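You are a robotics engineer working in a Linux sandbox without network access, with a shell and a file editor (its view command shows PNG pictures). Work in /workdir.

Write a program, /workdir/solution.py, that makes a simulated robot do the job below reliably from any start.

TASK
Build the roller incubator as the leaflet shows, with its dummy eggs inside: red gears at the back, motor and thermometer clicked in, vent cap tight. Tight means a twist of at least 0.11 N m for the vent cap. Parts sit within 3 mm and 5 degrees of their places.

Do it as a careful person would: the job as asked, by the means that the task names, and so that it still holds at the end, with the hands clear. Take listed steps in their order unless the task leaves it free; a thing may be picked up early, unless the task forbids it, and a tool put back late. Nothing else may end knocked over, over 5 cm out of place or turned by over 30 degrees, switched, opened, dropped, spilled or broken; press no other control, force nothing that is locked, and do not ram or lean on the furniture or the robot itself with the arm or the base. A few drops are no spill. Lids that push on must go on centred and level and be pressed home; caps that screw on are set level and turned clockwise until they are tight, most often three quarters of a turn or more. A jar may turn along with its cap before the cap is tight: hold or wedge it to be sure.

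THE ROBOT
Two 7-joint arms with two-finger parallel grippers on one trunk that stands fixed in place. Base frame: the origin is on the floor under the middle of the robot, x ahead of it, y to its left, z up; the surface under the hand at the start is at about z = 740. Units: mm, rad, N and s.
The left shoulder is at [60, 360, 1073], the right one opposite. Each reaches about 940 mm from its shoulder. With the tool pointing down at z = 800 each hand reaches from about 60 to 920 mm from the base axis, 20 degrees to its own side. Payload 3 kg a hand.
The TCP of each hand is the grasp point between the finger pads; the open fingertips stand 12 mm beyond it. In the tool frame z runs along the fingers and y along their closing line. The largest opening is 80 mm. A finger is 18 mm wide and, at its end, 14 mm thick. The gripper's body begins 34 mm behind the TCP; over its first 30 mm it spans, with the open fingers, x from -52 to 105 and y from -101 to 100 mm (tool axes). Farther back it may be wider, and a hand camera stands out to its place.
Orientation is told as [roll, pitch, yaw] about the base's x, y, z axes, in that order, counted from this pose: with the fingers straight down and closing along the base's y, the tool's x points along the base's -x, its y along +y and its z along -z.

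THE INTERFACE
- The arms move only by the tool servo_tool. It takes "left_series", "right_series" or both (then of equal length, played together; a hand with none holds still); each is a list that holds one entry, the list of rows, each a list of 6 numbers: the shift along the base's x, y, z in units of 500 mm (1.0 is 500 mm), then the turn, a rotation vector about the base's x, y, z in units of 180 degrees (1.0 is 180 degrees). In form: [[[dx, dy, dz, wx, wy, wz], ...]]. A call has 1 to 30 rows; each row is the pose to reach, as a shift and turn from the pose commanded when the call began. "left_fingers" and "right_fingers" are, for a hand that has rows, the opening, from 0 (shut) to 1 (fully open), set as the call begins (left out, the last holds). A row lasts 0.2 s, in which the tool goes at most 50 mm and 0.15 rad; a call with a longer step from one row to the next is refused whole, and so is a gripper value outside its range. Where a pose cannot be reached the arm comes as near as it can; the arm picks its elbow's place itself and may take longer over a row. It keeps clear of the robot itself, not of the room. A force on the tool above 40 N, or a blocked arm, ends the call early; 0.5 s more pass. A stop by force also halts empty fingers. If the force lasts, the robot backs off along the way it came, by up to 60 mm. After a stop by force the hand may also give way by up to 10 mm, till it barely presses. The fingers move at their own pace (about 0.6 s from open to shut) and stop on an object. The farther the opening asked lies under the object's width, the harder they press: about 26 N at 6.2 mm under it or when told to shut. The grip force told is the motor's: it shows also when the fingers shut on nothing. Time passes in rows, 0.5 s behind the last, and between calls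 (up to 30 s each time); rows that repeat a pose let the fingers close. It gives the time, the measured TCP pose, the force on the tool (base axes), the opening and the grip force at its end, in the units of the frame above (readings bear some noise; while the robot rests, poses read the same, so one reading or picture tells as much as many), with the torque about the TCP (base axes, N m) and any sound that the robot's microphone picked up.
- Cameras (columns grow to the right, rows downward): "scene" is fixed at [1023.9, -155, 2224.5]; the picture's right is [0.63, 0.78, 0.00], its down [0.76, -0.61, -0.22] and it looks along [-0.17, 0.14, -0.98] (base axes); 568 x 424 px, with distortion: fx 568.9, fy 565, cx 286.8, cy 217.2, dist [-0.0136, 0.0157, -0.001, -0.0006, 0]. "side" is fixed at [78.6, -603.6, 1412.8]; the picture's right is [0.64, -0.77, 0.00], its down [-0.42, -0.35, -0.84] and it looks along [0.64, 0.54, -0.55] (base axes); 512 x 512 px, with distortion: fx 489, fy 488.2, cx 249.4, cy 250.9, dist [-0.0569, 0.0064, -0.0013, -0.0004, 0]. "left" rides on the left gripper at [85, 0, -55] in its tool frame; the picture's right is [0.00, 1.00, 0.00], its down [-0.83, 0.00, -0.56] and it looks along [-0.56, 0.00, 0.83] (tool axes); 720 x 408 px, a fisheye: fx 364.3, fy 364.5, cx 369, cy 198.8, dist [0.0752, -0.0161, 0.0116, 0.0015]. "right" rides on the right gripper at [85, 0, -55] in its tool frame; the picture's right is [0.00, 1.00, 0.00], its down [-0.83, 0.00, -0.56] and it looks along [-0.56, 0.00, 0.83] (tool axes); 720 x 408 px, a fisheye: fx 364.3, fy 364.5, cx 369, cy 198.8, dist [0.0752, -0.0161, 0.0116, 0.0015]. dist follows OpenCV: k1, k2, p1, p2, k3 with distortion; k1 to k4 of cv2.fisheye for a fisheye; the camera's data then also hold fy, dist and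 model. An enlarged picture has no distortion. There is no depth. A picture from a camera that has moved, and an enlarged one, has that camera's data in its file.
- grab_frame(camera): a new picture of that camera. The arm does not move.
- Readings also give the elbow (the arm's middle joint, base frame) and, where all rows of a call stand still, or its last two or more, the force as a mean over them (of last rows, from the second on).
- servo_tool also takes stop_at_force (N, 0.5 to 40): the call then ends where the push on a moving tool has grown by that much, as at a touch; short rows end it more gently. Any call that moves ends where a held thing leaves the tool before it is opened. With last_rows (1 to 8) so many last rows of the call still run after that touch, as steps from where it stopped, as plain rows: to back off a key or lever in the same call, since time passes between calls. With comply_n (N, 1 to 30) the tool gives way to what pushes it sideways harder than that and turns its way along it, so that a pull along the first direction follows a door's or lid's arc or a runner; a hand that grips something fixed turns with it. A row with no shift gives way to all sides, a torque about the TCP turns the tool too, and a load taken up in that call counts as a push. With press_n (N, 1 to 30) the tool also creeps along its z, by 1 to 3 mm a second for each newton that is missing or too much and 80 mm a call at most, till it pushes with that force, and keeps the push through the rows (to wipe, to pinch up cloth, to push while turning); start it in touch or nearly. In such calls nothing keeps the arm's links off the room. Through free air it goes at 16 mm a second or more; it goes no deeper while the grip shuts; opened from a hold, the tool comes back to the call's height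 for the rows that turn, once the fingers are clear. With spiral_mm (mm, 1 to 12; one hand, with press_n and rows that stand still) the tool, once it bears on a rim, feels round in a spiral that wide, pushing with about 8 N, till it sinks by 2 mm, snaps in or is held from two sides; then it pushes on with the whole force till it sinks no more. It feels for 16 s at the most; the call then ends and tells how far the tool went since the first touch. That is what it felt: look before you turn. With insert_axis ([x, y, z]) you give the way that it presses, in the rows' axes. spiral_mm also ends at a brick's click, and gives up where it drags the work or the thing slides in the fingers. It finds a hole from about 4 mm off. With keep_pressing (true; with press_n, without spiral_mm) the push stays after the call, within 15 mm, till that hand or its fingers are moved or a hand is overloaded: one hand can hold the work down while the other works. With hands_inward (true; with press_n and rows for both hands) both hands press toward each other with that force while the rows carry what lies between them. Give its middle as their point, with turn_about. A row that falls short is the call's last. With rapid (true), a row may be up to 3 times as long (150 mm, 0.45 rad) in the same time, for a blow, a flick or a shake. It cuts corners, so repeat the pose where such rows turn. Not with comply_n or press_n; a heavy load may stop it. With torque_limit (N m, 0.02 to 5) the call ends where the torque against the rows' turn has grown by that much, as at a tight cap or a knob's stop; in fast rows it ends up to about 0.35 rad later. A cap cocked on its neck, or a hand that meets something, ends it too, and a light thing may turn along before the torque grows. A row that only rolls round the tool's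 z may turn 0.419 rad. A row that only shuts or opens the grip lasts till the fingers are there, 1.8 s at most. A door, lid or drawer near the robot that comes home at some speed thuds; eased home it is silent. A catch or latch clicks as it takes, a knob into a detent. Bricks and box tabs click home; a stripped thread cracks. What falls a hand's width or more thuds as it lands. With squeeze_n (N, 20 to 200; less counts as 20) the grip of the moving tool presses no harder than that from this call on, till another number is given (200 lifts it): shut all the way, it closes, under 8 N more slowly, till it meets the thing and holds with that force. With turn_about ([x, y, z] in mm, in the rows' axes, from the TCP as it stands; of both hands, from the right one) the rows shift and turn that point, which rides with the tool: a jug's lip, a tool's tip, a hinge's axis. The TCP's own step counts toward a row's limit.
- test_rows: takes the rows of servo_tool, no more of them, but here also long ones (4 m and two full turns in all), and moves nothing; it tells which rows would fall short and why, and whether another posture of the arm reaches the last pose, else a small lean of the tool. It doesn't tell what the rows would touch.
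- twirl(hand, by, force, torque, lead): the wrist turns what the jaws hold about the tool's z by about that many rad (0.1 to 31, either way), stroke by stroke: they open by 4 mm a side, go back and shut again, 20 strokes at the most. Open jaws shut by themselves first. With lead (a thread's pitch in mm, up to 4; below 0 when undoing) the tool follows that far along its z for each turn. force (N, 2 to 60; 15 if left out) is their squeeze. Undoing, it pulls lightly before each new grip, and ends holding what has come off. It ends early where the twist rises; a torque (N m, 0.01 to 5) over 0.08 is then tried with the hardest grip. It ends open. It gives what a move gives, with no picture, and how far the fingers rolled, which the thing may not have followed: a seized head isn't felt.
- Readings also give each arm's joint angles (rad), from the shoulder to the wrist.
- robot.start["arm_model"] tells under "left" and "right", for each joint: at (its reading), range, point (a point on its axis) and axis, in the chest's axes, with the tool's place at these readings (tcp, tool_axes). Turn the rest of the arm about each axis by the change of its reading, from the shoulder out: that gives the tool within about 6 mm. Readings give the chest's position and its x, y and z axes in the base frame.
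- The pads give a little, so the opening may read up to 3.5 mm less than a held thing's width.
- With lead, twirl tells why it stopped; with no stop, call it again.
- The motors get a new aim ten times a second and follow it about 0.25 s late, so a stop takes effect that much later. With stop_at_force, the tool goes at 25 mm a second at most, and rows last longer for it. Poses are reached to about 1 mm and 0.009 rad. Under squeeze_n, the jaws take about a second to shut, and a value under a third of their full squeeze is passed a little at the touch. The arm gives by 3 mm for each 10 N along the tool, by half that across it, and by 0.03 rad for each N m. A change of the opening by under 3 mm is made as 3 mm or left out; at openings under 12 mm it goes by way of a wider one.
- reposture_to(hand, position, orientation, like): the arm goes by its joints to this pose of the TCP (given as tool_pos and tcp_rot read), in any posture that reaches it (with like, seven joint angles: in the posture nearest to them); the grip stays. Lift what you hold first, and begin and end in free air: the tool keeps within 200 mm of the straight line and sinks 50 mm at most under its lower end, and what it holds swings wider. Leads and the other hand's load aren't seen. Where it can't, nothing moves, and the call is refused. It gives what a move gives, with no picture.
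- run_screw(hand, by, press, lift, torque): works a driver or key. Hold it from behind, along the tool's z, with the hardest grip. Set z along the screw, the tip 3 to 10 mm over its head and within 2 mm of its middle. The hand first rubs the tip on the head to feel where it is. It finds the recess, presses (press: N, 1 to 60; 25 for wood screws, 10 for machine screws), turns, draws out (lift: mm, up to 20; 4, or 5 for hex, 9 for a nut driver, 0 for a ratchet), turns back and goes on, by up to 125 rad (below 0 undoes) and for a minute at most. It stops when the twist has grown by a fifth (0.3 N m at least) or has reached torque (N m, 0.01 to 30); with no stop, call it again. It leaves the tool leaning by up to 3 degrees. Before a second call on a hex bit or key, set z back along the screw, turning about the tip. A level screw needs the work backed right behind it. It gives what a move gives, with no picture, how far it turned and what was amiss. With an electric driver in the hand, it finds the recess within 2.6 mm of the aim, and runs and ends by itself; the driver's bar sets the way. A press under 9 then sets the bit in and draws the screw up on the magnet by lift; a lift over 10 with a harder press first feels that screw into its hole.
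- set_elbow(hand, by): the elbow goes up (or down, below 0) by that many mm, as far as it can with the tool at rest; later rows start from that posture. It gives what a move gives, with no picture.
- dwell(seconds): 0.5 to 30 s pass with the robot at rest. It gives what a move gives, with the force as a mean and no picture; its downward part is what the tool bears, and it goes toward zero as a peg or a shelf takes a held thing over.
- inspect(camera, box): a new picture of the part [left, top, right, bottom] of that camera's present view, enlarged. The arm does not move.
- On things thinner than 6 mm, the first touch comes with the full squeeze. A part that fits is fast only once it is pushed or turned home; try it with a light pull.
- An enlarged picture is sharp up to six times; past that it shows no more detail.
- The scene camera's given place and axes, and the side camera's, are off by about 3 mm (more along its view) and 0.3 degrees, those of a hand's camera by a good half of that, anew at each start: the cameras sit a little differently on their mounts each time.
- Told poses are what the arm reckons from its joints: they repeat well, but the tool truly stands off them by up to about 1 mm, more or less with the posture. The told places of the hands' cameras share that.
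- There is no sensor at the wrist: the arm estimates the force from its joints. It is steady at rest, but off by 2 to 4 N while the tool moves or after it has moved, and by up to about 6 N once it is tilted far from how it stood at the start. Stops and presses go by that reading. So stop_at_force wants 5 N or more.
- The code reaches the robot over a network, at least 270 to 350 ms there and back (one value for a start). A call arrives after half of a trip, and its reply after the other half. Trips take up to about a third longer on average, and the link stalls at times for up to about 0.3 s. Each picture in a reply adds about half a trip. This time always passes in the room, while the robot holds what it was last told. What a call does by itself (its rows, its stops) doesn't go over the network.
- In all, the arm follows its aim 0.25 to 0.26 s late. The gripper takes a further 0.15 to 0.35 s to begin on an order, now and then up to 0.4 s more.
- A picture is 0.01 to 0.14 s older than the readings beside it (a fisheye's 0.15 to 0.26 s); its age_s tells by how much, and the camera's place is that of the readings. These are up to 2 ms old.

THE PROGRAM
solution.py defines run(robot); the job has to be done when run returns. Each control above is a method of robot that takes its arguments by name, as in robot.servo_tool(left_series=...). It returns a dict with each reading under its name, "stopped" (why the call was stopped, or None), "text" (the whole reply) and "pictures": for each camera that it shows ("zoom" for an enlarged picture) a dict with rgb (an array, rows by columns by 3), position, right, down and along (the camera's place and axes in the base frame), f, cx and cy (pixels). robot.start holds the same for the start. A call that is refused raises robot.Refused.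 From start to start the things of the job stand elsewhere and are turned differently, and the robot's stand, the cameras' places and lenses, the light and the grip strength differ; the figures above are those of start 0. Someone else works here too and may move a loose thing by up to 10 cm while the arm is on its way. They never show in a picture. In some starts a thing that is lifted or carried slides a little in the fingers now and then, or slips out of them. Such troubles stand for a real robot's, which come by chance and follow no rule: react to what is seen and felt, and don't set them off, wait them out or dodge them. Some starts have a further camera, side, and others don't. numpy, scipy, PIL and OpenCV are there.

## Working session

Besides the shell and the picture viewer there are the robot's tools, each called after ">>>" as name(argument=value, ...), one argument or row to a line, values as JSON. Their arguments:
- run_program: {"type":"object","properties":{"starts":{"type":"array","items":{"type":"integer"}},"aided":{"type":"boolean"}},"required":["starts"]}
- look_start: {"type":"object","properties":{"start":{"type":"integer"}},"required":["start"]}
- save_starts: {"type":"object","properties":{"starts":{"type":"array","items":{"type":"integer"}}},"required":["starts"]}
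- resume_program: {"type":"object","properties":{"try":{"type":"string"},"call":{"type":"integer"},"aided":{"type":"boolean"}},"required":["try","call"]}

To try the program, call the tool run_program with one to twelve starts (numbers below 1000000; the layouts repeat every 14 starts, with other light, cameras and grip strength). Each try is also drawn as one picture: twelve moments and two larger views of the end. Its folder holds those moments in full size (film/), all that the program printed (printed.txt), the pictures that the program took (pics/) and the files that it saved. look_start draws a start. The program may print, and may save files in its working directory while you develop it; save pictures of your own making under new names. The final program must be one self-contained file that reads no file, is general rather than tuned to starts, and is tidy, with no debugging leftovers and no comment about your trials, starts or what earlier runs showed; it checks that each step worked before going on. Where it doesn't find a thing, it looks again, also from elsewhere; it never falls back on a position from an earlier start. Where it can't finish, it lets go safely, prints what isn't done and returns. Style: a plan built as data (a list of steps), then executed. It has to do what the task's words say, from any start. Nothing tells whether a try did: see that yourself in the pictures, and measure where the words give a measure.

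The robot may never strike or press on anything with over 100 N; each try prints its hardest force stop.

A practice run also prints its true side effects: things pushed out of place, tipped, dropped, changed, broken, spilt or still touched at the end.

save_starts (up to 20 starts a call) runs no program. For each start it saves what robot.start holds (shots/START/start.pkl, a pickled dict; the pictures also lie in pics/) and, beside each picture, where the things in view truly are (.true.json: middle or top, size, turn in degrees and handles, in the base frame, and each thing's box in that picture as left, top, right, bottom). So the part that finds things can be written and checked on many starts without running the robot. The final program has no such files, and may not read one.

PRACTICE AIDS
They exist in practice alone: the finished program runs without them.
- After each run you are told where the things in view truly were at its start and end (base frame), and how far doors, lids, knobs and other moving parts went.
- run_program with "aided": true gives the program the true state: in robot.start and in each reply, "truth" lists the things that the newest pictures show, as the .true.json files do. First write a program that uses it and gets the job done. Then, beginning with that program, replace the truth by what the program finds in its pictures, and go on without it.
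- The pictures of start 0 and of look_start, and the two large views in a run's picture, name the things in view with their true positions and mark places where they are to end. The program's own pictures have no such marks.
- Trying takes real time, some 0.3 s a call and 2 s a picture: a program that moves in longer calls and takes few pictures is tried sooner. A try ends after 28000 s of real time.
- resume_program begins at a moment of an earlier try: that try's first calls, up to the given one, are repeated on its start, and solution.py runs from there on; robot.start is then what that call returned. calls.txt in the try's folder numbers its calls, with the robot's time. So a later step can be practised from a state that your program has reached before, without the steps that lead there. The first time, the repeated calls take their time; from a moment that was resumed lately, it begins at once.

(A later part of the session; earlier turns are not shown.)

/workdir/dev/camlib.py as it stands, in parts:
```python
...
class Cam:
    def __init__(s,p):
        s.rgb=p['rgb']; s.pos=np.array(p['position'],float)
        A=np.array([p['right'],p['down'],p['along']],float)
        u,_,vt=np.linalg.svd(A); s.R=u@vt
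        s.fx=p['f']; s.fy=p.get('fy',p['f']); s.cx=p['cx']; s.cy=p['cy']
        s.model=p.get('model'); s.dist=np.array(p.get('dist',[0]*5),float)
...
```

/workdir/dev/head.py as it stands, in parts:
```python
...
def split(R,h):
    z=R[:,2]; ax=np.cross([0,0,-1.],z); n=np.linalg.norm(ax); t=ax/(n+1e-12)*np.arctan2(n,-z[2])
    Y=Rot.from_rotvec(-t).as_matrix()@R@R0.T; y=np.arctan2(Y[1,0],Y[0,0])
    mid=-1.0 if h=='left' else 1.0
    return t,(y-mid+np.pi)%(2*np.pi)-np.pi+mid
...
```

View /workdir/pics/s.png

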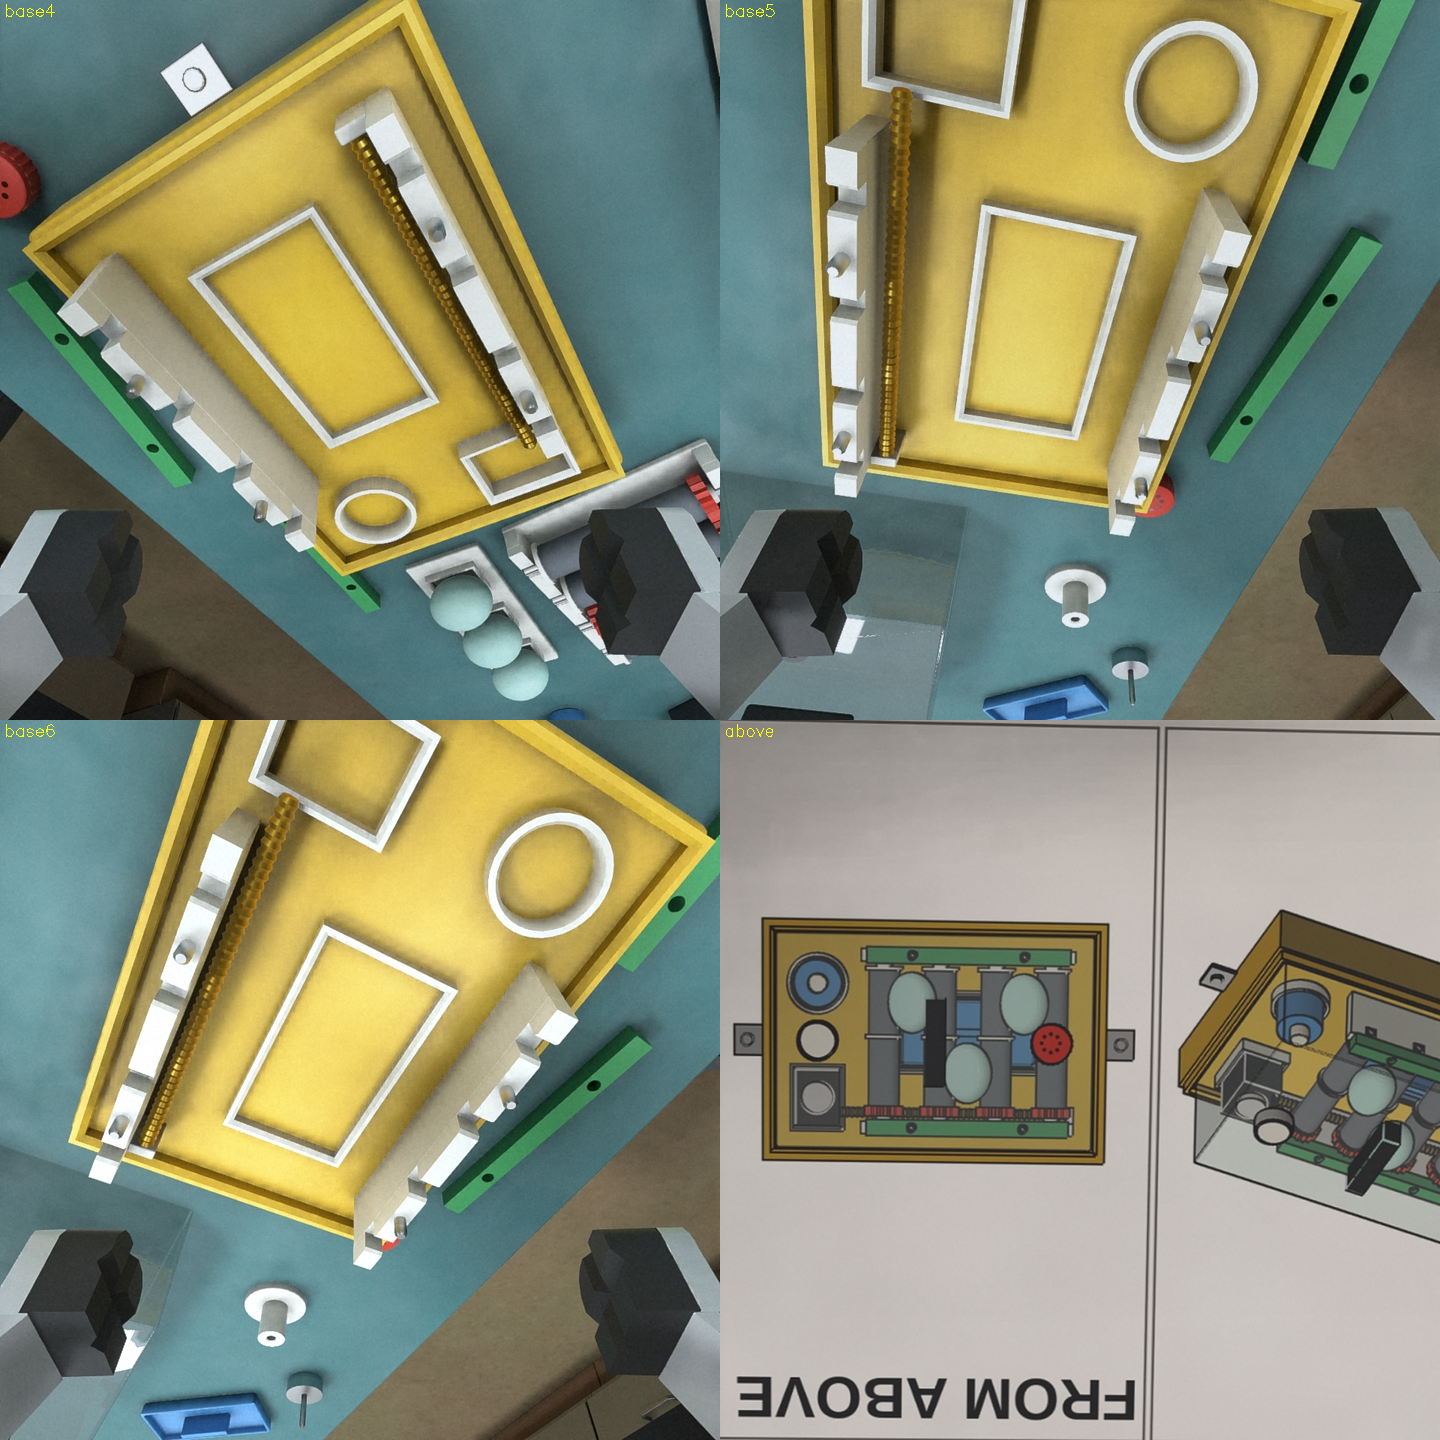

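```bash
mkdir -p /workdir/src; cd /workdir; cat > src/a_geom.py <<'E'
import math
from collections import namedtuple

import cv2
import numpy as np
from scipy.spatial.transform import Rotation

X, Y, Z = np.eye(3)
DEG = math.pi / 180


# ---------------------------------------------------------------- poses (4 x 4 matrices, mm)

def unit(v):
    return v / (np.linalg.norm(v, axis=-1, keepdims=True) + 1e-12)


def dot(a, b):
    return (a * b).sum(-1)


def pose(at=(0, 0, 0), turn=(0, 0, 0)):
    """The pose with this origin and this rotation vector or matrix."""
    T = np.eye(4)
    turn = np.asarray(turn, float)
    T[:3, :3] = turn if turn.ndim == 2 else cv2.Rodrigues(turn)[0]
    T[:3, 3] = at
    return T


def inv(T):
    return np.linalg.inv(T)


def apply(T, points):
    return np.asarray(points, float) @ T[:3, :3].T + T[:3, 3]


def shifted(T, by):
    return pose(by) @ T


def rotvec(R):
    return Rotation.from_matrix(R[:3, :3]).as_rotvec()


def turned(T, turn, about=None):
    """T turned about a point (its own origin by default) in the base's axes."""
    about = T[:3, 3] if about is None else np.asarray(about, float)
    return pose(about, turn) @ pose(-about) @ T


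def gap(A, B):
    """Distance (mm) and angle (rad) between two poses."""
    return np.linalg.norm(A[:3, 3] - B[:3, 3]), np.linalg.norm(rotvec(A @ inv(B)))


def swing(a, b):
    """The shortest rotation vector that takes direction a to direction b."""
    n = np.cross(a, b)
    return unit(n) * math.atan2(np.linalg.norm(n), a @ b)


# ---------------------------------------------------------------- solids and shapes

class Solid:
    """A box, a tube along its own z, or an ellipsoid."""

    def __init__(self, kind, colour, frame, half, bore=0.0):
        self.kind, self.colour, self.bore = kind, colour, bore
        self.frame, self.back = frame, inv(frame)
        self.half = np.array(half, float)

    def distance(self, points):
        p, h = apply(self.back, points), self.half
        if self.kind == "ball":
            return (np.linalg.norm(p / h, axis=-1) - 1) * h.min()
        if self.kind == "box":
            q = np.abs(p) - h
        else:
            r = np.hypot(p[..., 0], p[..., 1])
            side = np.maximum(r - h[0], self.bore - r) if self.bore else r - h[0]
            q = np.stack([side, np.abs(p[..., 2]) - h[2]], -1)
        return np.linalg.norm(np.maximum(q, 0), axis=-1) + np.minimum(q.max(-1), 0)

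    def cast(self, eye, rays):
        """Depth (inf for a miss) and surface normal for each ray."""
        o, d, h = apply(self.back, eye), rays @ self.frame[:3, :3] + 1e-12, self.half
        lo, hi = (-np.sign(d) * h - o) / d, (np.sign(d) * h - o) / d

        def quadric(scale):
            a, b = dot(d * scale, d * scale), dot(o * scale, d * scale)
            disc = b * b - a * (dot(o * scale, o * scale) - 1)
            root = np.sqrt(np.maximum(disc, 0))
            return np.where(disc > 0, (-b - root) / a, np.inf), np.where(disc > 0, (root - b) / a, -np.inf)

        if self.kind == "box":
            near, far, normal = lo.max(1), hi.min(1), np.eye(3)[lo.argmax(1)]
        else:
            scale = 1 / h if self.kind == "ball" else np.array([1, 1, 0]) / h[0]
            near, far = quadric(scale)
            cap = (lo[:, 2] > near) & (self.kind == "tube")
            near, far = np.maximum(near, lo[:, 2]), np.minimum(far, hi[:, 2])
            if self.bore:
                a, b = quadric(np.array([1, 1, 0]) / self.bore)
                hollow = (a < near) & (near < b)
                near, cap = np.where(hollow, b, near), cap & ~hollow
            normal = np.where(cap[:, None], Z, unit((o + d * np.minimum(near, 1e4)[:, None]) * scale ** 2))
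        return np.where((near < far) & (near > 0), near, np.inf), normal @ self.frame[:3, :3].T

    def edges(self, eye, step):
        """Points and tangents along the creases and along the outline as seen from the eye."""
        o, h, out = apply(self.back, eye), self.half, []

        def line(mid, axis, half):
            n = max(1, round(2 * half / step))
            out.append((mid + np.outer((np.arange(n) + 0.5) / n * 2 - 1, axis * half), np.tile(axis, (n, 1))))

        def ring(mid, a, b):
            n = max(8, round(2 * math.pi * np.linalg.norm(a) / step))
            t = np.arange(n)[:, None] * 2 * math.pi / n
            out.append((mid + a * np.cos(t) + b * np.sin(t), unit(b * np.cos(t) - a * np.sin(t))))

        if self.kind == "box":
            for k in range(3):
                for signs in ((0, 1, 1), (0, 1, -1), (0, -1, 1), (0, -1, -1)):
                    line(np.roll(signs, k) * h, np.eye(3)[k], h[k])
        elif self.kind == "tube":
            for r in (h[0], self.bore)[:1 + (self.bore > 0)]:
                for end in (-h[2], h[2]):
                    ring(Z * end, X * r, Y * r)
            spread = math.acos(min(1, h[0] / (math.hypot(*o[:2]) + 1e-9)))
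            for a in math.atan2(o[1], o[0]) + np.array([-spread, spread]):
                line(np.array([math.cos(a), math.sin(a), 0]) * (h[0] + 0.01), Z, h[2])
        else:
            e = o / h
            a = unit(np.cross(e, [0.3, 0.5, 0.8])) * math.sqrt(max(1.002 - 1 / (e @ e), 0))
            ring(e / (e @ e) * h, a * h, np.cross(unit(e), a) * h)
        return apply(self.frame, np.vstack([p for p, _ in out])), np.vstack([t for _, t in out]) @ self.frame[:3, :3].T

    def skin(self, step):
        """Points spread over the outer surface."""
        h = self.half
        axes = [np.linspace(-1, 1, int(2 * v / step) + 2) for v in h]
        p = np.stack(np.meshgrid(*axes), -1).reshape(-1, 3)
        p = p[np.abs(p).max(1) > 0.999]
        if self.kind == "ball":
            p = unit(p)
        elif self.kind == "tube":
            p[:, :2] = unit(p[:, :2]) * np.abs(p[:, :2]).max(1, keepdims=True)
        return apply(self.frame, p * h)


def span(value):
    """Middle and half length of (low, high), or of a length centred on zero."""
    return (0.0, value / 2) if np.isscalar(value) else ((value[0] + value[1]) / 2, abs(value[1] - value[0]) / 2)


def box(colour, x, y, z):
    mid, half = zip(span(x), span(y), span(z))
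    return Solid("box", colour, pose(mid), half)


def tube(colour, across, along, at=(0, 0, 0), bore=0.0, axis=Z):
    mid, half = span(along)
    frame = pose(at + axis * mid, swing(Z, axis))
    return Solid("tube", colour, frame, (across / 2, across / 2, half), bore / 2)


def fence(colour, x, y, z, wall):
    """Four walls round the inner rectangle x by y."""
    (mx, hx), (my, hy) = span(x), span(y)
    walls = []
    for s in (-1, 1):
        walls.append(box(colour, (mx + s * hx, mx + s * (hx + wall)), (my - hy - wall, my + hy + wall), z))
        walls.append(box(colour, (mx - hx, mx + hx), (my + s * hy, my + s * (hy + wall)), z))
    return walls


def cast(bodies, eye, rays):
    """Depth, normal and colour name of what each ray meets first; bodies are (solids, pose)."""
    depth, normal = np.full(len(rays), np.inf), np.zeros((len(rays), 3))
    colour = np.full(len(rays), "", dtype="U8")
    for solids, T in bodies:
        o, d = apply(inv(T), eye), rays @ T[:3, :3]
        for solid in solids:
            to = solid.frame[:3, 3] - o
            near = np.flatnonzero(to @ to - (d @ to) ** 2 < solid.half @ solid.half)
            if len(near):
                t, n = solid.cast(o, d[near])
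                first = t < depth[near]
                hit = near[first]
                depth[hit], normal[hit], colour[hit] = t[first], n[first] @ T[:3, :3].T, solid.colour
    return depth, normal, colour
E
cat > src/b_cam.py <<'E'


# ---------------------------------------------------------------- pictures

class Picture:
    """One picture with its camera's model; T is the camera's pose (x right, y down, z along)."""

    def __init__(self, data, fix=np.eye(4)):
        self.rgb = np.ascontiguousarray(data["rgb"])
        u, _, v = np.linalg.svd(np.array([data["right"], data["down"], data["along"]], float).T)
        self.told = pose(data["position"], u @ v)
        self.T = fix @ self.told
        self.focal = np.array([data["f"], data.get("fy", data["f"])], float)
        self.centre = np.array([data["cx"], data["cy"]], float)
        self.model, self.dist = data.get("model"), np.array(data.get("dist", [0.0] * 5), float)
        self.smooth = cv2.GaussianBlur(self.rgb.astype(np.float32), (0, 0), 1.0)
        self.hides = []

    @property
    def eye(self):
        return self.T[:3, 3]

    def project(self, points, T=None):
        q = apply(inv(self.T if T is None else T), points)
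        p, k = q[..., :2] / np.maximum(q[..., 2:], 1e-3), self.dist
        r2 = dot(p, p)[..., None]
        if self.model == "fisheye":
            t = np.arctan(np.sqrt(r2) + 1e-9)
            p = p / (np.sqrt(r2) + 1e-9) * t * np.polyval([*k[3::-1], 1], t * t)
        elif self.model:
            r2 = np.minimum(r2, 1.5)
            p = p * (np.polyval([k[4], k[1], k[0], 1], r2) + 2 * (p @ k[[3, 2]])[..., None]) + r2 * k[[3, 2]]
        return p * self.focal + self.centre

    def inside(self, uv, margin=2):
        return ((uv > margin) & (uv < np.array(self.rgb.shape[1::-1]) - 1 - margin)).all(-1)

    def sample(self, uv, image=None):
        flat = uv.reshape(-1, uv.shape[-2], 2).astype(np.float32)
        got = cv2.remap(self.smooth if image is None else image, flat, None, cv2.INTER_LINEAR,
                        borderMode=cv2.BORDER_REPLICATE)
        return got.reshape(*uv.shape[:-1], -1)


Outline = namedtuple("Outline", "points tangents sides")


def outline(picture, solids, T, step, others=()):
    """The edges of a shape that this picture should show, in the shape's own frame."""
    eye, bodies = picture.eye, [(solids, T), *others, *picture.hides]
    found = [s.edges(apply(inv(T), eye), step) for s in solids if s.colour != "clear"]
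    points, tangents = np.vstack([p for p, _ in found]), np.vstack([t for _, t in found])
    world = apply(T, points)
    keep = picture.inside(picture.project(world), 6)
    keep[keep] = cast(bodies, eye, unit(world[keep] - eye))[0] > np.linalg.norm(world[keep] - eye, axis=1) - 0.3
    points, tangents, world = points[keep], tangents[keep], world[keep]
    across = np.cross(unit(world - eye), tangents @ T[:3, :3].T)
    (d1, n1, c1), (d2, n2, c2) = [cast(bodies, eye, unit(world + unit(across) * s - eye)) for s in (-0.4, 0.4)]
    step_in_depth = np.abs(np.minimum(d1, 1e5) - np.minimum(d2, 1e5)) > 4
    real = ((c1 != c2) | (np.abs(dot(n1, n2)) < 0.8) | step_in_depth) & (np.linalg.norm(across, axis=1) > 0.3)
    real &= (c1 != "finger") & (c2 != "finger")
    return Outline(points[real], tangents[real], np.stack([c1, c2], 1)[real])


def edge_normals(picture, edges, T, camera=None):
    """Pixels of the edge points, and image normals that point from their first side to their second."""
    uv = picture.project(apply(T, edges.points), camera)
    along = unit(picture.project(apply(T, edges.points + edges.tangents * 0.1), camera) - uv)
    return uv, np.stack([-along[:, 1], along[:, 0]], 1)


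def edge_response(picture, uv, normal, reach):
    """Offsets along the normals, and how strong an edge peaks at each of them."""
    offsets = np.arange(-reach - 2, reach + 3, dtype=float)
    line = uv[:, None] + normal[:, None] * offsets[:, None]
    side = normal[:, None, ::-1] * [1, -1]
    profile = sum(picture.sample(line + side * k) for k in (-3, -1.5, 0, 1.5, 3)) / 5
    g = np.linalg.norm(profile[:, 2:] - profile[:, :-2], axis=-1) / (profile[:, 1:-1].mean(-1) + 50)
    a, b, c = g[:, :-2], g[:, 1:-1], g[:, 2:]
    peak = (b > a) & (b >= c)
    fine = np.where(peak, 0.5 * (a - c) / np.minimum(a - 2 * b + c, -1e-9), 0)
    return offsets[2:-2] + fine, peak * b ** 2 / (b ** 2 + 0.12 ** 2)


def fit_edges(pictures, solids, model, sigma, widths, step=3.0, others=()):
    """Fit parameters x, so that the shape's edges fall on the pictures' edges.

    model(x, picture) gives the poses of the shape and of the camera; sigma is the prior spread of x,
    widths the search widths (mm), from coarse to fine. Returns x and the share of edges that match.
    """
    x, sigma, share = np.zeros(len(sigma)), np.array(sigma, float), 0.0
    for width in widths:
        rows = []
        for picture in pictures:
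            T, picture.T = model(x, picture)
            edges = outline(picture, solids, T, step, others)
            if len(edges.points) < 5:
                continue
            uv, normal = edge_normals(picture, edges, T)
            scale = picture.focal[0] / np.linalg.norm(apply(T, edges.points) - picture.eye, axis=1)
            spread = np.maximum(width * scale, 0.8)[:, None]
            offsets, strength = edge_response(picture, uv, normal, int(min(3 * spread.max(), 70)) + 1)
            slopes = []
            for nudge in np.diag(sigma) * 0.01:
                moved, camera = model(x + nudge, picture)
                slopes.append(dot(picture.project(apply(moved, edges.points), camera) - uv, normal) * 100)
            rows.append((np.array(slopes).T, offsets, strength, spread))
        move = np.zeros(len(x))
        for _ in range(8):
            lhs, rhs, matched = np.eye(len(x)), -x / sigma, [[0.0]]
            for slopes, offsets, strength, spread in rows:
                w = strength * np.exp(-0.5 * ((offsets - (slopes @ move)[:, None]) / spread) ** 2)
                total = w.sum(1)
                weight = total / (total + 0.15) / spread[:, 0] ** 2
                lhs += slopes.T @ (slopes * weight[:, None])
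                rhs += slopes.T @ (weight * dot(w, offsets) / (total + 1e-9))
                matched.append(total / (total + 0.15))
            move, share = np.linalg.solve(lhs, rhs), float(np.concatenate(matched).mean())
        x = x + move * sigma
    return x, share
E
cat > dev/measure.py <<'E'
import sys,pickle,numpy as np,cv2
exec(open('/workdir/src/a_geom.py').read()+open('/workdir/src/b_cam.py').read())
np.set_printoptions(precision=2,suppress=True,linewidth=200)
def fingers(w):
    out=[]
    for s in(-1,1):
        out+=[box('finger',22,(s*(w/2-1),s*(w/2+16)),(-8,14)),box('finger',24,(s*(w/2+5),s*(w/2+28)),(-36,-6))]
    return out
def load(f):
    d=pickle.load(open(f,'rb')); p=Picture(d); p.tool=pose(d['tool'][0],d['tool'][1]); p.hand=d['hand']; p.hides=[(fingers(d['width']),p.tool)]; p.name=f.split('/')[-1][:-4]; return p
def mount(p,x):
    c=p.tool@pose([85,0,-55.])
    return c@pose(x[:3],x[3:6])@inv(c)@p.told
def draw(p,solids,T,step=2,col=(255,0,255),im=None,k=1):
    if im is None: im=cv2.resize(p.rgb[:,:,::-1],None,fx=k,fy=k,interpolation=cv2.INTER_CUBIC)
    e=outline(p,solids,T,step)
    for u,v in p.project(apply(T,e.points)): cv2.circle(im,(int(((u+.5)*k-.5)*16),int(((v+.5)*k-.5)*16)),12,col,-1,cv2.LINE_AA,4)
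    return im
def fitdims(pics,build,dims,free,T0,posefree,mounts,mountfree,widths=(2,1.5,1,.7,.5,.35,.3),step=2.0,sig=2.0):
    names=[k for k in dims if k in free] if free is not None else list(dims)
    hands=list(mounts)
    sigma=np.r_[[sig]*len(names),posefree,np.tile(np.r_[[2.]*3,[.004]*3]*(1 if mountfree else 1e-4),len(hands))]
    x=np.zeros(len(sigma)); n=len(names)
    def model(x,p):
        d=dict(dims); d.update({k:dims[k]+x[i] for i,k in enumerate(names)})
        j=n+6+6*hands.index(p.hand)
        return build(**d),T0@pose(x[n:n+3],x[n+3:n+6]),mount(p,mounts[p.hand]+x[j:j+6])
    for width in widths:
        rows=[]
        for p in pics:
            S,T,p.T=model(x,p); e=outline(p,S,T,step)
            eye=apply(inv(T),p.eye)
            allp=lambda S:np.vstack([s.edges(eye,step)[0] for s in S if s.colour!='clear'])
            A=allp(S); from scipy.spatial import cKDTree
            idx=cKDTree(A).query(e.points)[1]
            uv,nr=edge_normals(p,e,T); sc=p.focal[0]/np.linalg.norm(apply(T,e.points)-p.eye,axis=1); sp=np.maximum(width*sc,.7)[:,None]
            off,st=edge_response(p,uv,nr,int(3*sp.max())+1)
            J=[]
            for i,nu in enumerate(np.diag(sigma)*1e-4):
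                S2,T2,C=model(x+nu,p); B=allp(S2) if i<n else A
                if len(B)!=len(A):
                    nu=-nu; S2,T2,C=model(x+nu,p); B=allp(S2)
                    if len(B)!=len(A): J.append(uv[:,0]*0); continue
                J.append(dot(p.project(apply(T2,B[idx]),C)-uv,nr)*1e4*np.sign(nu[i]))
            rows.append((np.array(J).T,off,st,sp))
        mv=np.zeros(len(x))
        for _ in range(8):
            L=np.eye(len(x)); r=-x/sigma; m=[]
            for J,off,st,sp in rows:
                w=st*np.exp(-.5*((off-(J@mv)[:,None])/sp)**2); t=w.sum(1); wt=t/(t+.15)/sp[:,0]**2
                L+=J.T@(J*wt[:,None]); r+=J.T@(wt*dot(w,off)/(t+1e-9)); m.append((t/(t+.15)).mean())
            mv=np.linalg.solve(L,r)
        x=x+mv*sigma
    sd=np.sqrt(np.diag(np.linalg.inv(L)))*sigma
    print('match',np.array(m))
    print(', '.join(f'{k}={dims[k]+x[i]:.2f}({sd[i]:.2f})' for i,k in enumerate(names)))
    S,T,_=model(x,pics[0]); print('pose',T[:3,3],rotvec(T)/DEG)
    M={h:mounts[h]+x[n+6+6*i:n+12+6*i] for i,h in enumerate(hands)}
    if mountfree:
        for h in M: print(h,M[h][:3],M[h][3:]/DEG)
    for p in pics: p.T=model(x,p)[2]
    return S,T,M
def sheet(ims,cols,out):
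    ims=list(ims)
    while len(ims)%cols: ims.append(ims[0]*0)
    cv2.imwrite(out,np.vstack([np.hstack(ims[i:i+cols]) for i in range(0,len(ims),cols)]))
E
cat > tmp6.py <<'E'
exec(open('/workdir/dev/measure.py').read())
def base(W,Ln,floor,rw,rl,rimz,wall,ledge,lw,ll,railx,railt,y0,y1,top,low,n0,n1,n2,n3,nw,p0,p1,pd,pz,fx,fy,fw,fl,fz,ft,sx,sy,sw,sl,sz,st,rx,ry,ri,ro,rz):
    S=[box('yellow',W,Ln,(0,floor))]
    S+=fence('yellow',rw,rl,(floor,rimz),wall)
    for s in(-1,1):
        x=(s*railx-railt/2,s*railx+railt/2)
        S.append(box('white',x,(y0,y1),(floor,low)))
        e=[y0]+[v for n in (n0,n1,n2,n3) for v in(n-nw/2,n+nw/2)]+[y1]
        S+=[box('white',x,(a,b),(low,top)) for a,b in zip(e[::2],e[1::2])]
        S+=[tube('steel',pd,(top,pz),np.array([s*railx,p,0])) for p in(p0,p1)]
    S+=fence('white',(fx-fw/2,fx+fw/2),(fy-fl/2,fy+fl/2),(floor,fz),ft)
    S+=fence('white',(sx-sw/2,sx+sw/2),(sy-sl/2,sy+sl/2),(floor,sz),st)
    S.append(tube('white',ro,(floor,rz),np.array([rx,ry,0]),ri))
    return S
dims=dict(W=184,Ln=264,floor=40,rw=174,rl=254,rimz=50,wall=4,ledge=0,lw=0,ll=0,railx=68,railt=10,y0=-58,y1=110,top=84.5,low=75,n0=-40,n1=3,n2=48,n3=92,nw=9,p0=-18,p1=69.5,pd=5,pz=94,fx=-8,fy=26,fw=58,fl=113,fz=47,ft=3,sx=45,sy=-92,sw=46,sl=36,sz=50,st=3.5,rx=-45,ry=-93,ri=41,ro=48,rz=48.5)
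pics=[load(f'runs/005_start12/base{i}.pkl') for i in range(7)]
S,T,M=fitdims(pics,base,dims,[k for k in dims if k not in('ledge','lw','ll')],pose([762,45,740]),[3,3,1e-4,1e-6,1e-6,.02],{'left':np.zeros(6)},True,step=3.1)
pickle.dump(M,open('dev/mount12.pkl','wb'))
sheet([draw(p,S,T,3,k=1.4) for p in [pics[i] for i in (1,2,3,5)]],2,'pics/s.png')
E
time python3 tmp6.py
```

```text
match [0.6  0.61 0.55 0.67 0.63 0.68 0.63]
W=184.66(0.07), Ln=269.77(0.09), floor=40.24(0.04), rw=178.00(0.06), rl=264.24(0.08), rimz=49.11(0.04), wall=0.03(0.01), railx=68.00(0.02), railt=10.22(0.02), y0=-57.88(0.03), y1=109.92(0.04), top=84.88(0.04), low=73.73(0.05), n0=-40.01(0.03), n1=3.90(0.03), n2=47.92(0.04), n3=91.87(0.04), nw=9.35(0.03), p0=-18.06(0.04), p1=69.91(0.04), pd=5.56(0.04), pz=93.67(0.06), fx=-8.09(0.01), fy=25.97(0.02), fw=57.26(0.04), fl=111.25(0.05), fz=45.07(0.05), ft=4.47(0.02), sx=45.07(0.03), sy=-91.97(0.04), sw=44.72(0.06), sl=34.65(0.06), sz=51.44(0.05), st=4.47(0.03), rx=-45.07(0.03), ry=-91.94(0.04), ri=41.55(0.05), ro=48.24(0.04), rz=49.98(0.05)
pose [762.16  44.46 740.  ] [ 0.    0.   -0.02]
left [ 0.81  0.02 -0.71] [-0.04 -0.05  0.16]
real	0m15.938s
user	0m16.818s
sys	0m0.144s
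```

View /workdir/pics/s.png

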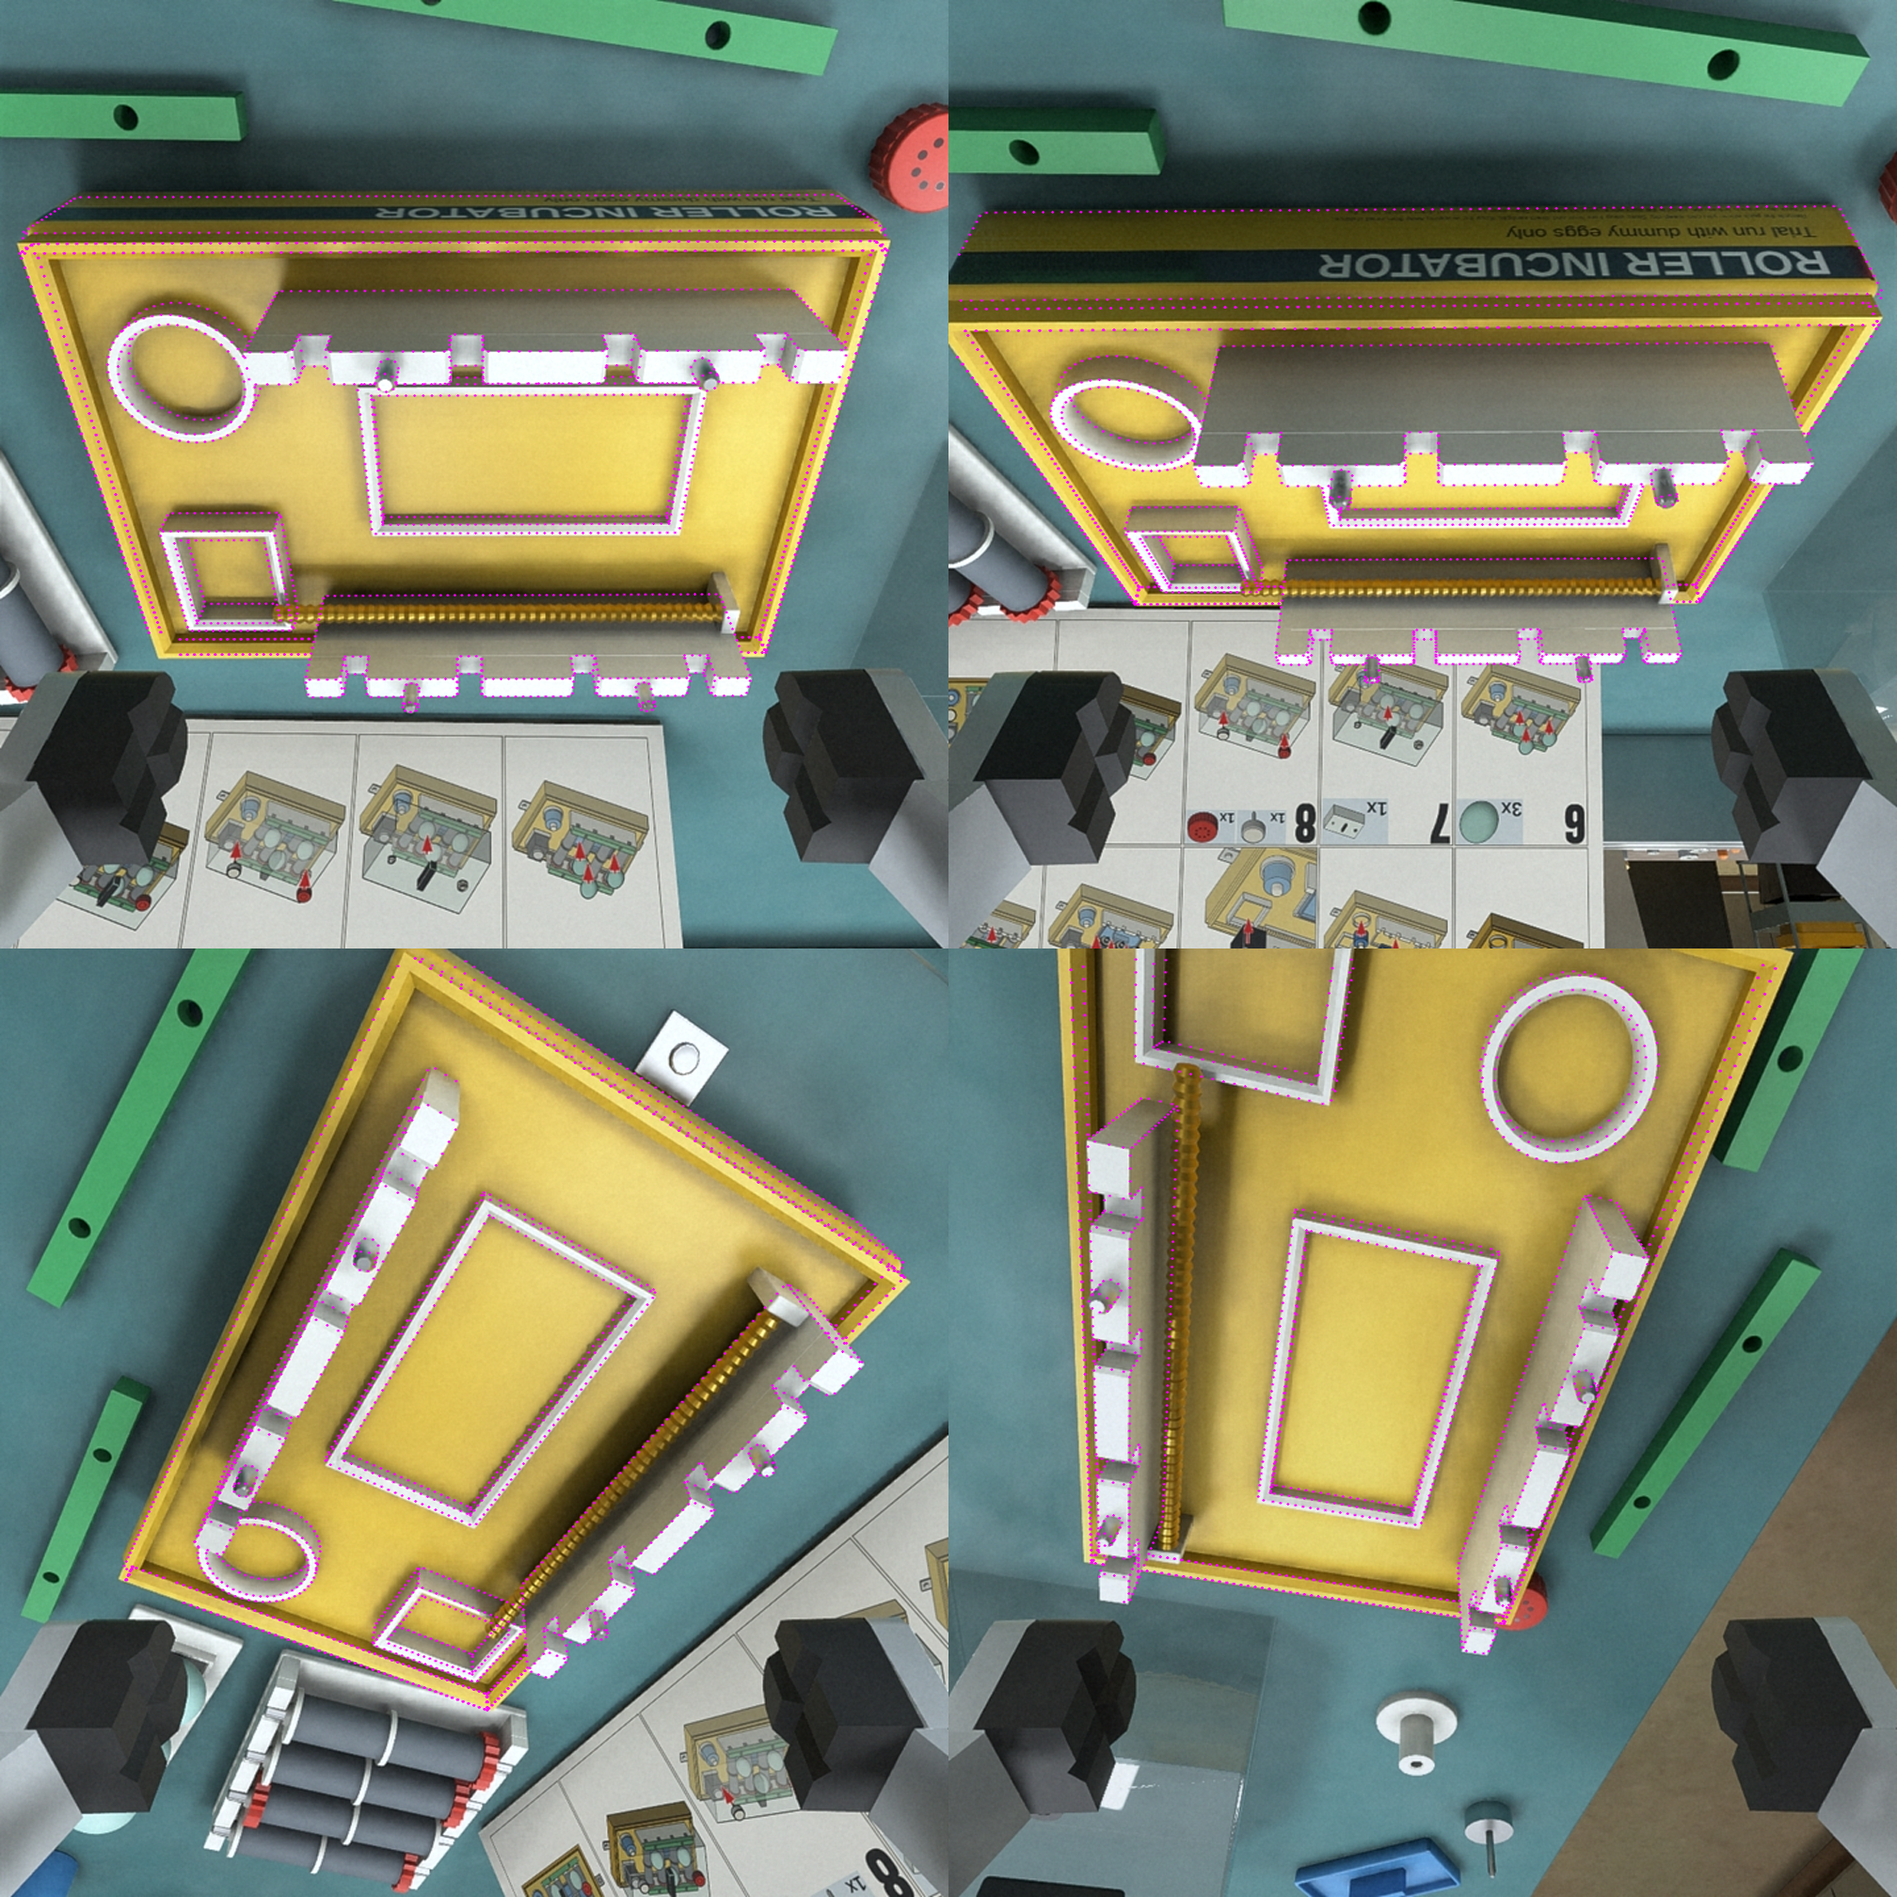

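```bash
cd /workdir; cat > tmp7.py <<'E'
exec(open('/workdir/dev/measure.py').read())
M=pickle.load(open('dev/mount12.pkl','rb')); M['right']=np.zeros(6)
d6='runs/006_start12/'; d5='runs/005_start12/'
PL=[2,2,1e-4,1e-6,1e-6,.03]; PLZ=[2,2,1e-4,1e-6,1e-6,1e-6]
ims=[]
def go(name,files,build,dims,T0,pf,step=1.3,free=None,mf=False,sig=1.0,show=(1,2)):
    print('==',name); pics=[load(f+'.pkl') for f in files]
    S,T,m=fitdims(pics,build,dims,free,T0,pf,{pics[0].hand:M[pics[0].hand]},mf,step=step,sig=sig)
    ims.extend(draw(pics[i],S,T,step,k=.9) for i in show); return m
go('therm',[d6+f'therm{i}' for i in range(3)],lambda D,H,d,L:[tube('steel',D,(0,H)),tube('steel',d,(H,L))],dict(D=32,H=13,d=5,L=40),pose([613,419,740]),PLZ)
go('stand',[d6+f'stand{i}' for i in range(3)],lambda D,H,d,L,b:[tube('white',D,(0,H)),tube('white',d,(H,L),bore=b)],dict(D=48,H=6,d=19,L=32,b=7),pose([683,322,740]),PLZ)
go('cap',[d6+f'cap{i}' for i in range(3)],lambda D,H:[tube('red',D,(0,H))],dict(D=33,H=15),pose([657,204,740]),PLZ)
go('pan',[d6+f'pan{i}' for i in range(3)],lambda L,W,H,t,f,hl,hw,hz:[box('blue',L-2*t,W-2*t,(0,f)),*fence('blue',L-2*t,W-2*t,(0,H),t),box('blue',hl,hw,(f,hz))],dict(L=110,W=56,H=9,t=2.5,f=2,hl=44,hw=6,hz=21),pose([672,513,740],Z*38*DEG),PL,step=2.1)
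go('bar',[d6+f'bar{i}' for i in range(3)],lambda L,W,H,p,d:[box('green',L,W,(0,H))]+[tube('black',d,(H-1,H+.01),X*s*p) for s in(-1,1)],dict(L=160,W=13,H=12,p=44,d=7.5),pose([614,82,740],Z*-98*DEG),PL,step=2.1)
def cov(hl,hw,hz,top,nx,nd,nb,n0,n1,gx,gd,gb,gz): return [box('clear',250,170,(0,top)),box('black',hw,hl,(top,hz)),tube('white',nd,(n0,n1),X*nx,nb),tube('black',gd,(top,gz),X*gx,gb)]
go('cover',[d6+f'{n}{i}' for n in('neck','grommet','handle') for i in range(3)],cov,dict(hl=70,hw=16,hz=114,top=90,nx=-92,nd=24,nb=14,n0=97,n1=107,gx=96,gd=19,gb=8,gz=99),pose([860,375,740],Z*-91*DEG),PL,sig=3,show=(0,1,3,4,7,8))
sheet(ims[:10],4,'pics/s.png'); sheet(ims[10:],3,'pics/s2.png')
E
time python3 tmp7.py
```

```text
== therm
match [0.8  0.78 0.8 ]
D=31.84(0.04), H=13.05(0.05), d=4.80(0.06), L=39.13(0.14)
pose [613.01 418.78 740.  ] [-0. -0. -0.]
== stand
match [0.74 0.82 0.8 ]
D=47.82(0.04), H=5.53(0.04), d=19.89(0.05), L=31.95(0.05), b=6.90(0.10)
pose [682.68 321.27 740.  ] [0. 0. 0.]
== cap
match [0.85 0.83 0.82]
D=31.77(0.04), H=14.54(0.05)
pose [656.76 203.36 740.  ] [-0.  0. -0.]
== pan
match [0.49 0.75 0.56]
L=108.55(0.05), W=53.82(0.04), H=8.78(0.03), t=0.29(0.02), f=2.67(0.05), hl=42.17(0.13), hw=5.79(0.07), hz=19.93(0.06)
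pose [672.99 512.3  740.  ] [-0.   -0.   38.03]
== bar
match [0.77 0.84 0.79]
L=159.25(0.09), W=13.02(0.03), H=12.03(0.03), p=43.94(0.06), d=7.18(0.09)
pose [613.36  81.79 740.  ] [  0.     0.   -97.93]
== cover
match [0.86 0.86 0.84 0.82 0.78 0.83 0.76 0.78 0.74]
hl=68.92(0.07), hw=15.18(0.04), hz=112.82(0.05), top=90.95(0.06), nx=-92.16(0.03), nd=22.10(0.04), nb=13.79(0.05), n0=100.16(0.05), n1=100.16(0.05), gx=91.60(0.03), gd=18.10(0.05), gb=8.05(0.09), gz=98.29(0.05)
pose [859.54 374.47 740.  ] [  0.     0.   -90.63]
real	0m2.590s
user	0m2.657s
sys	0m0.132s
```

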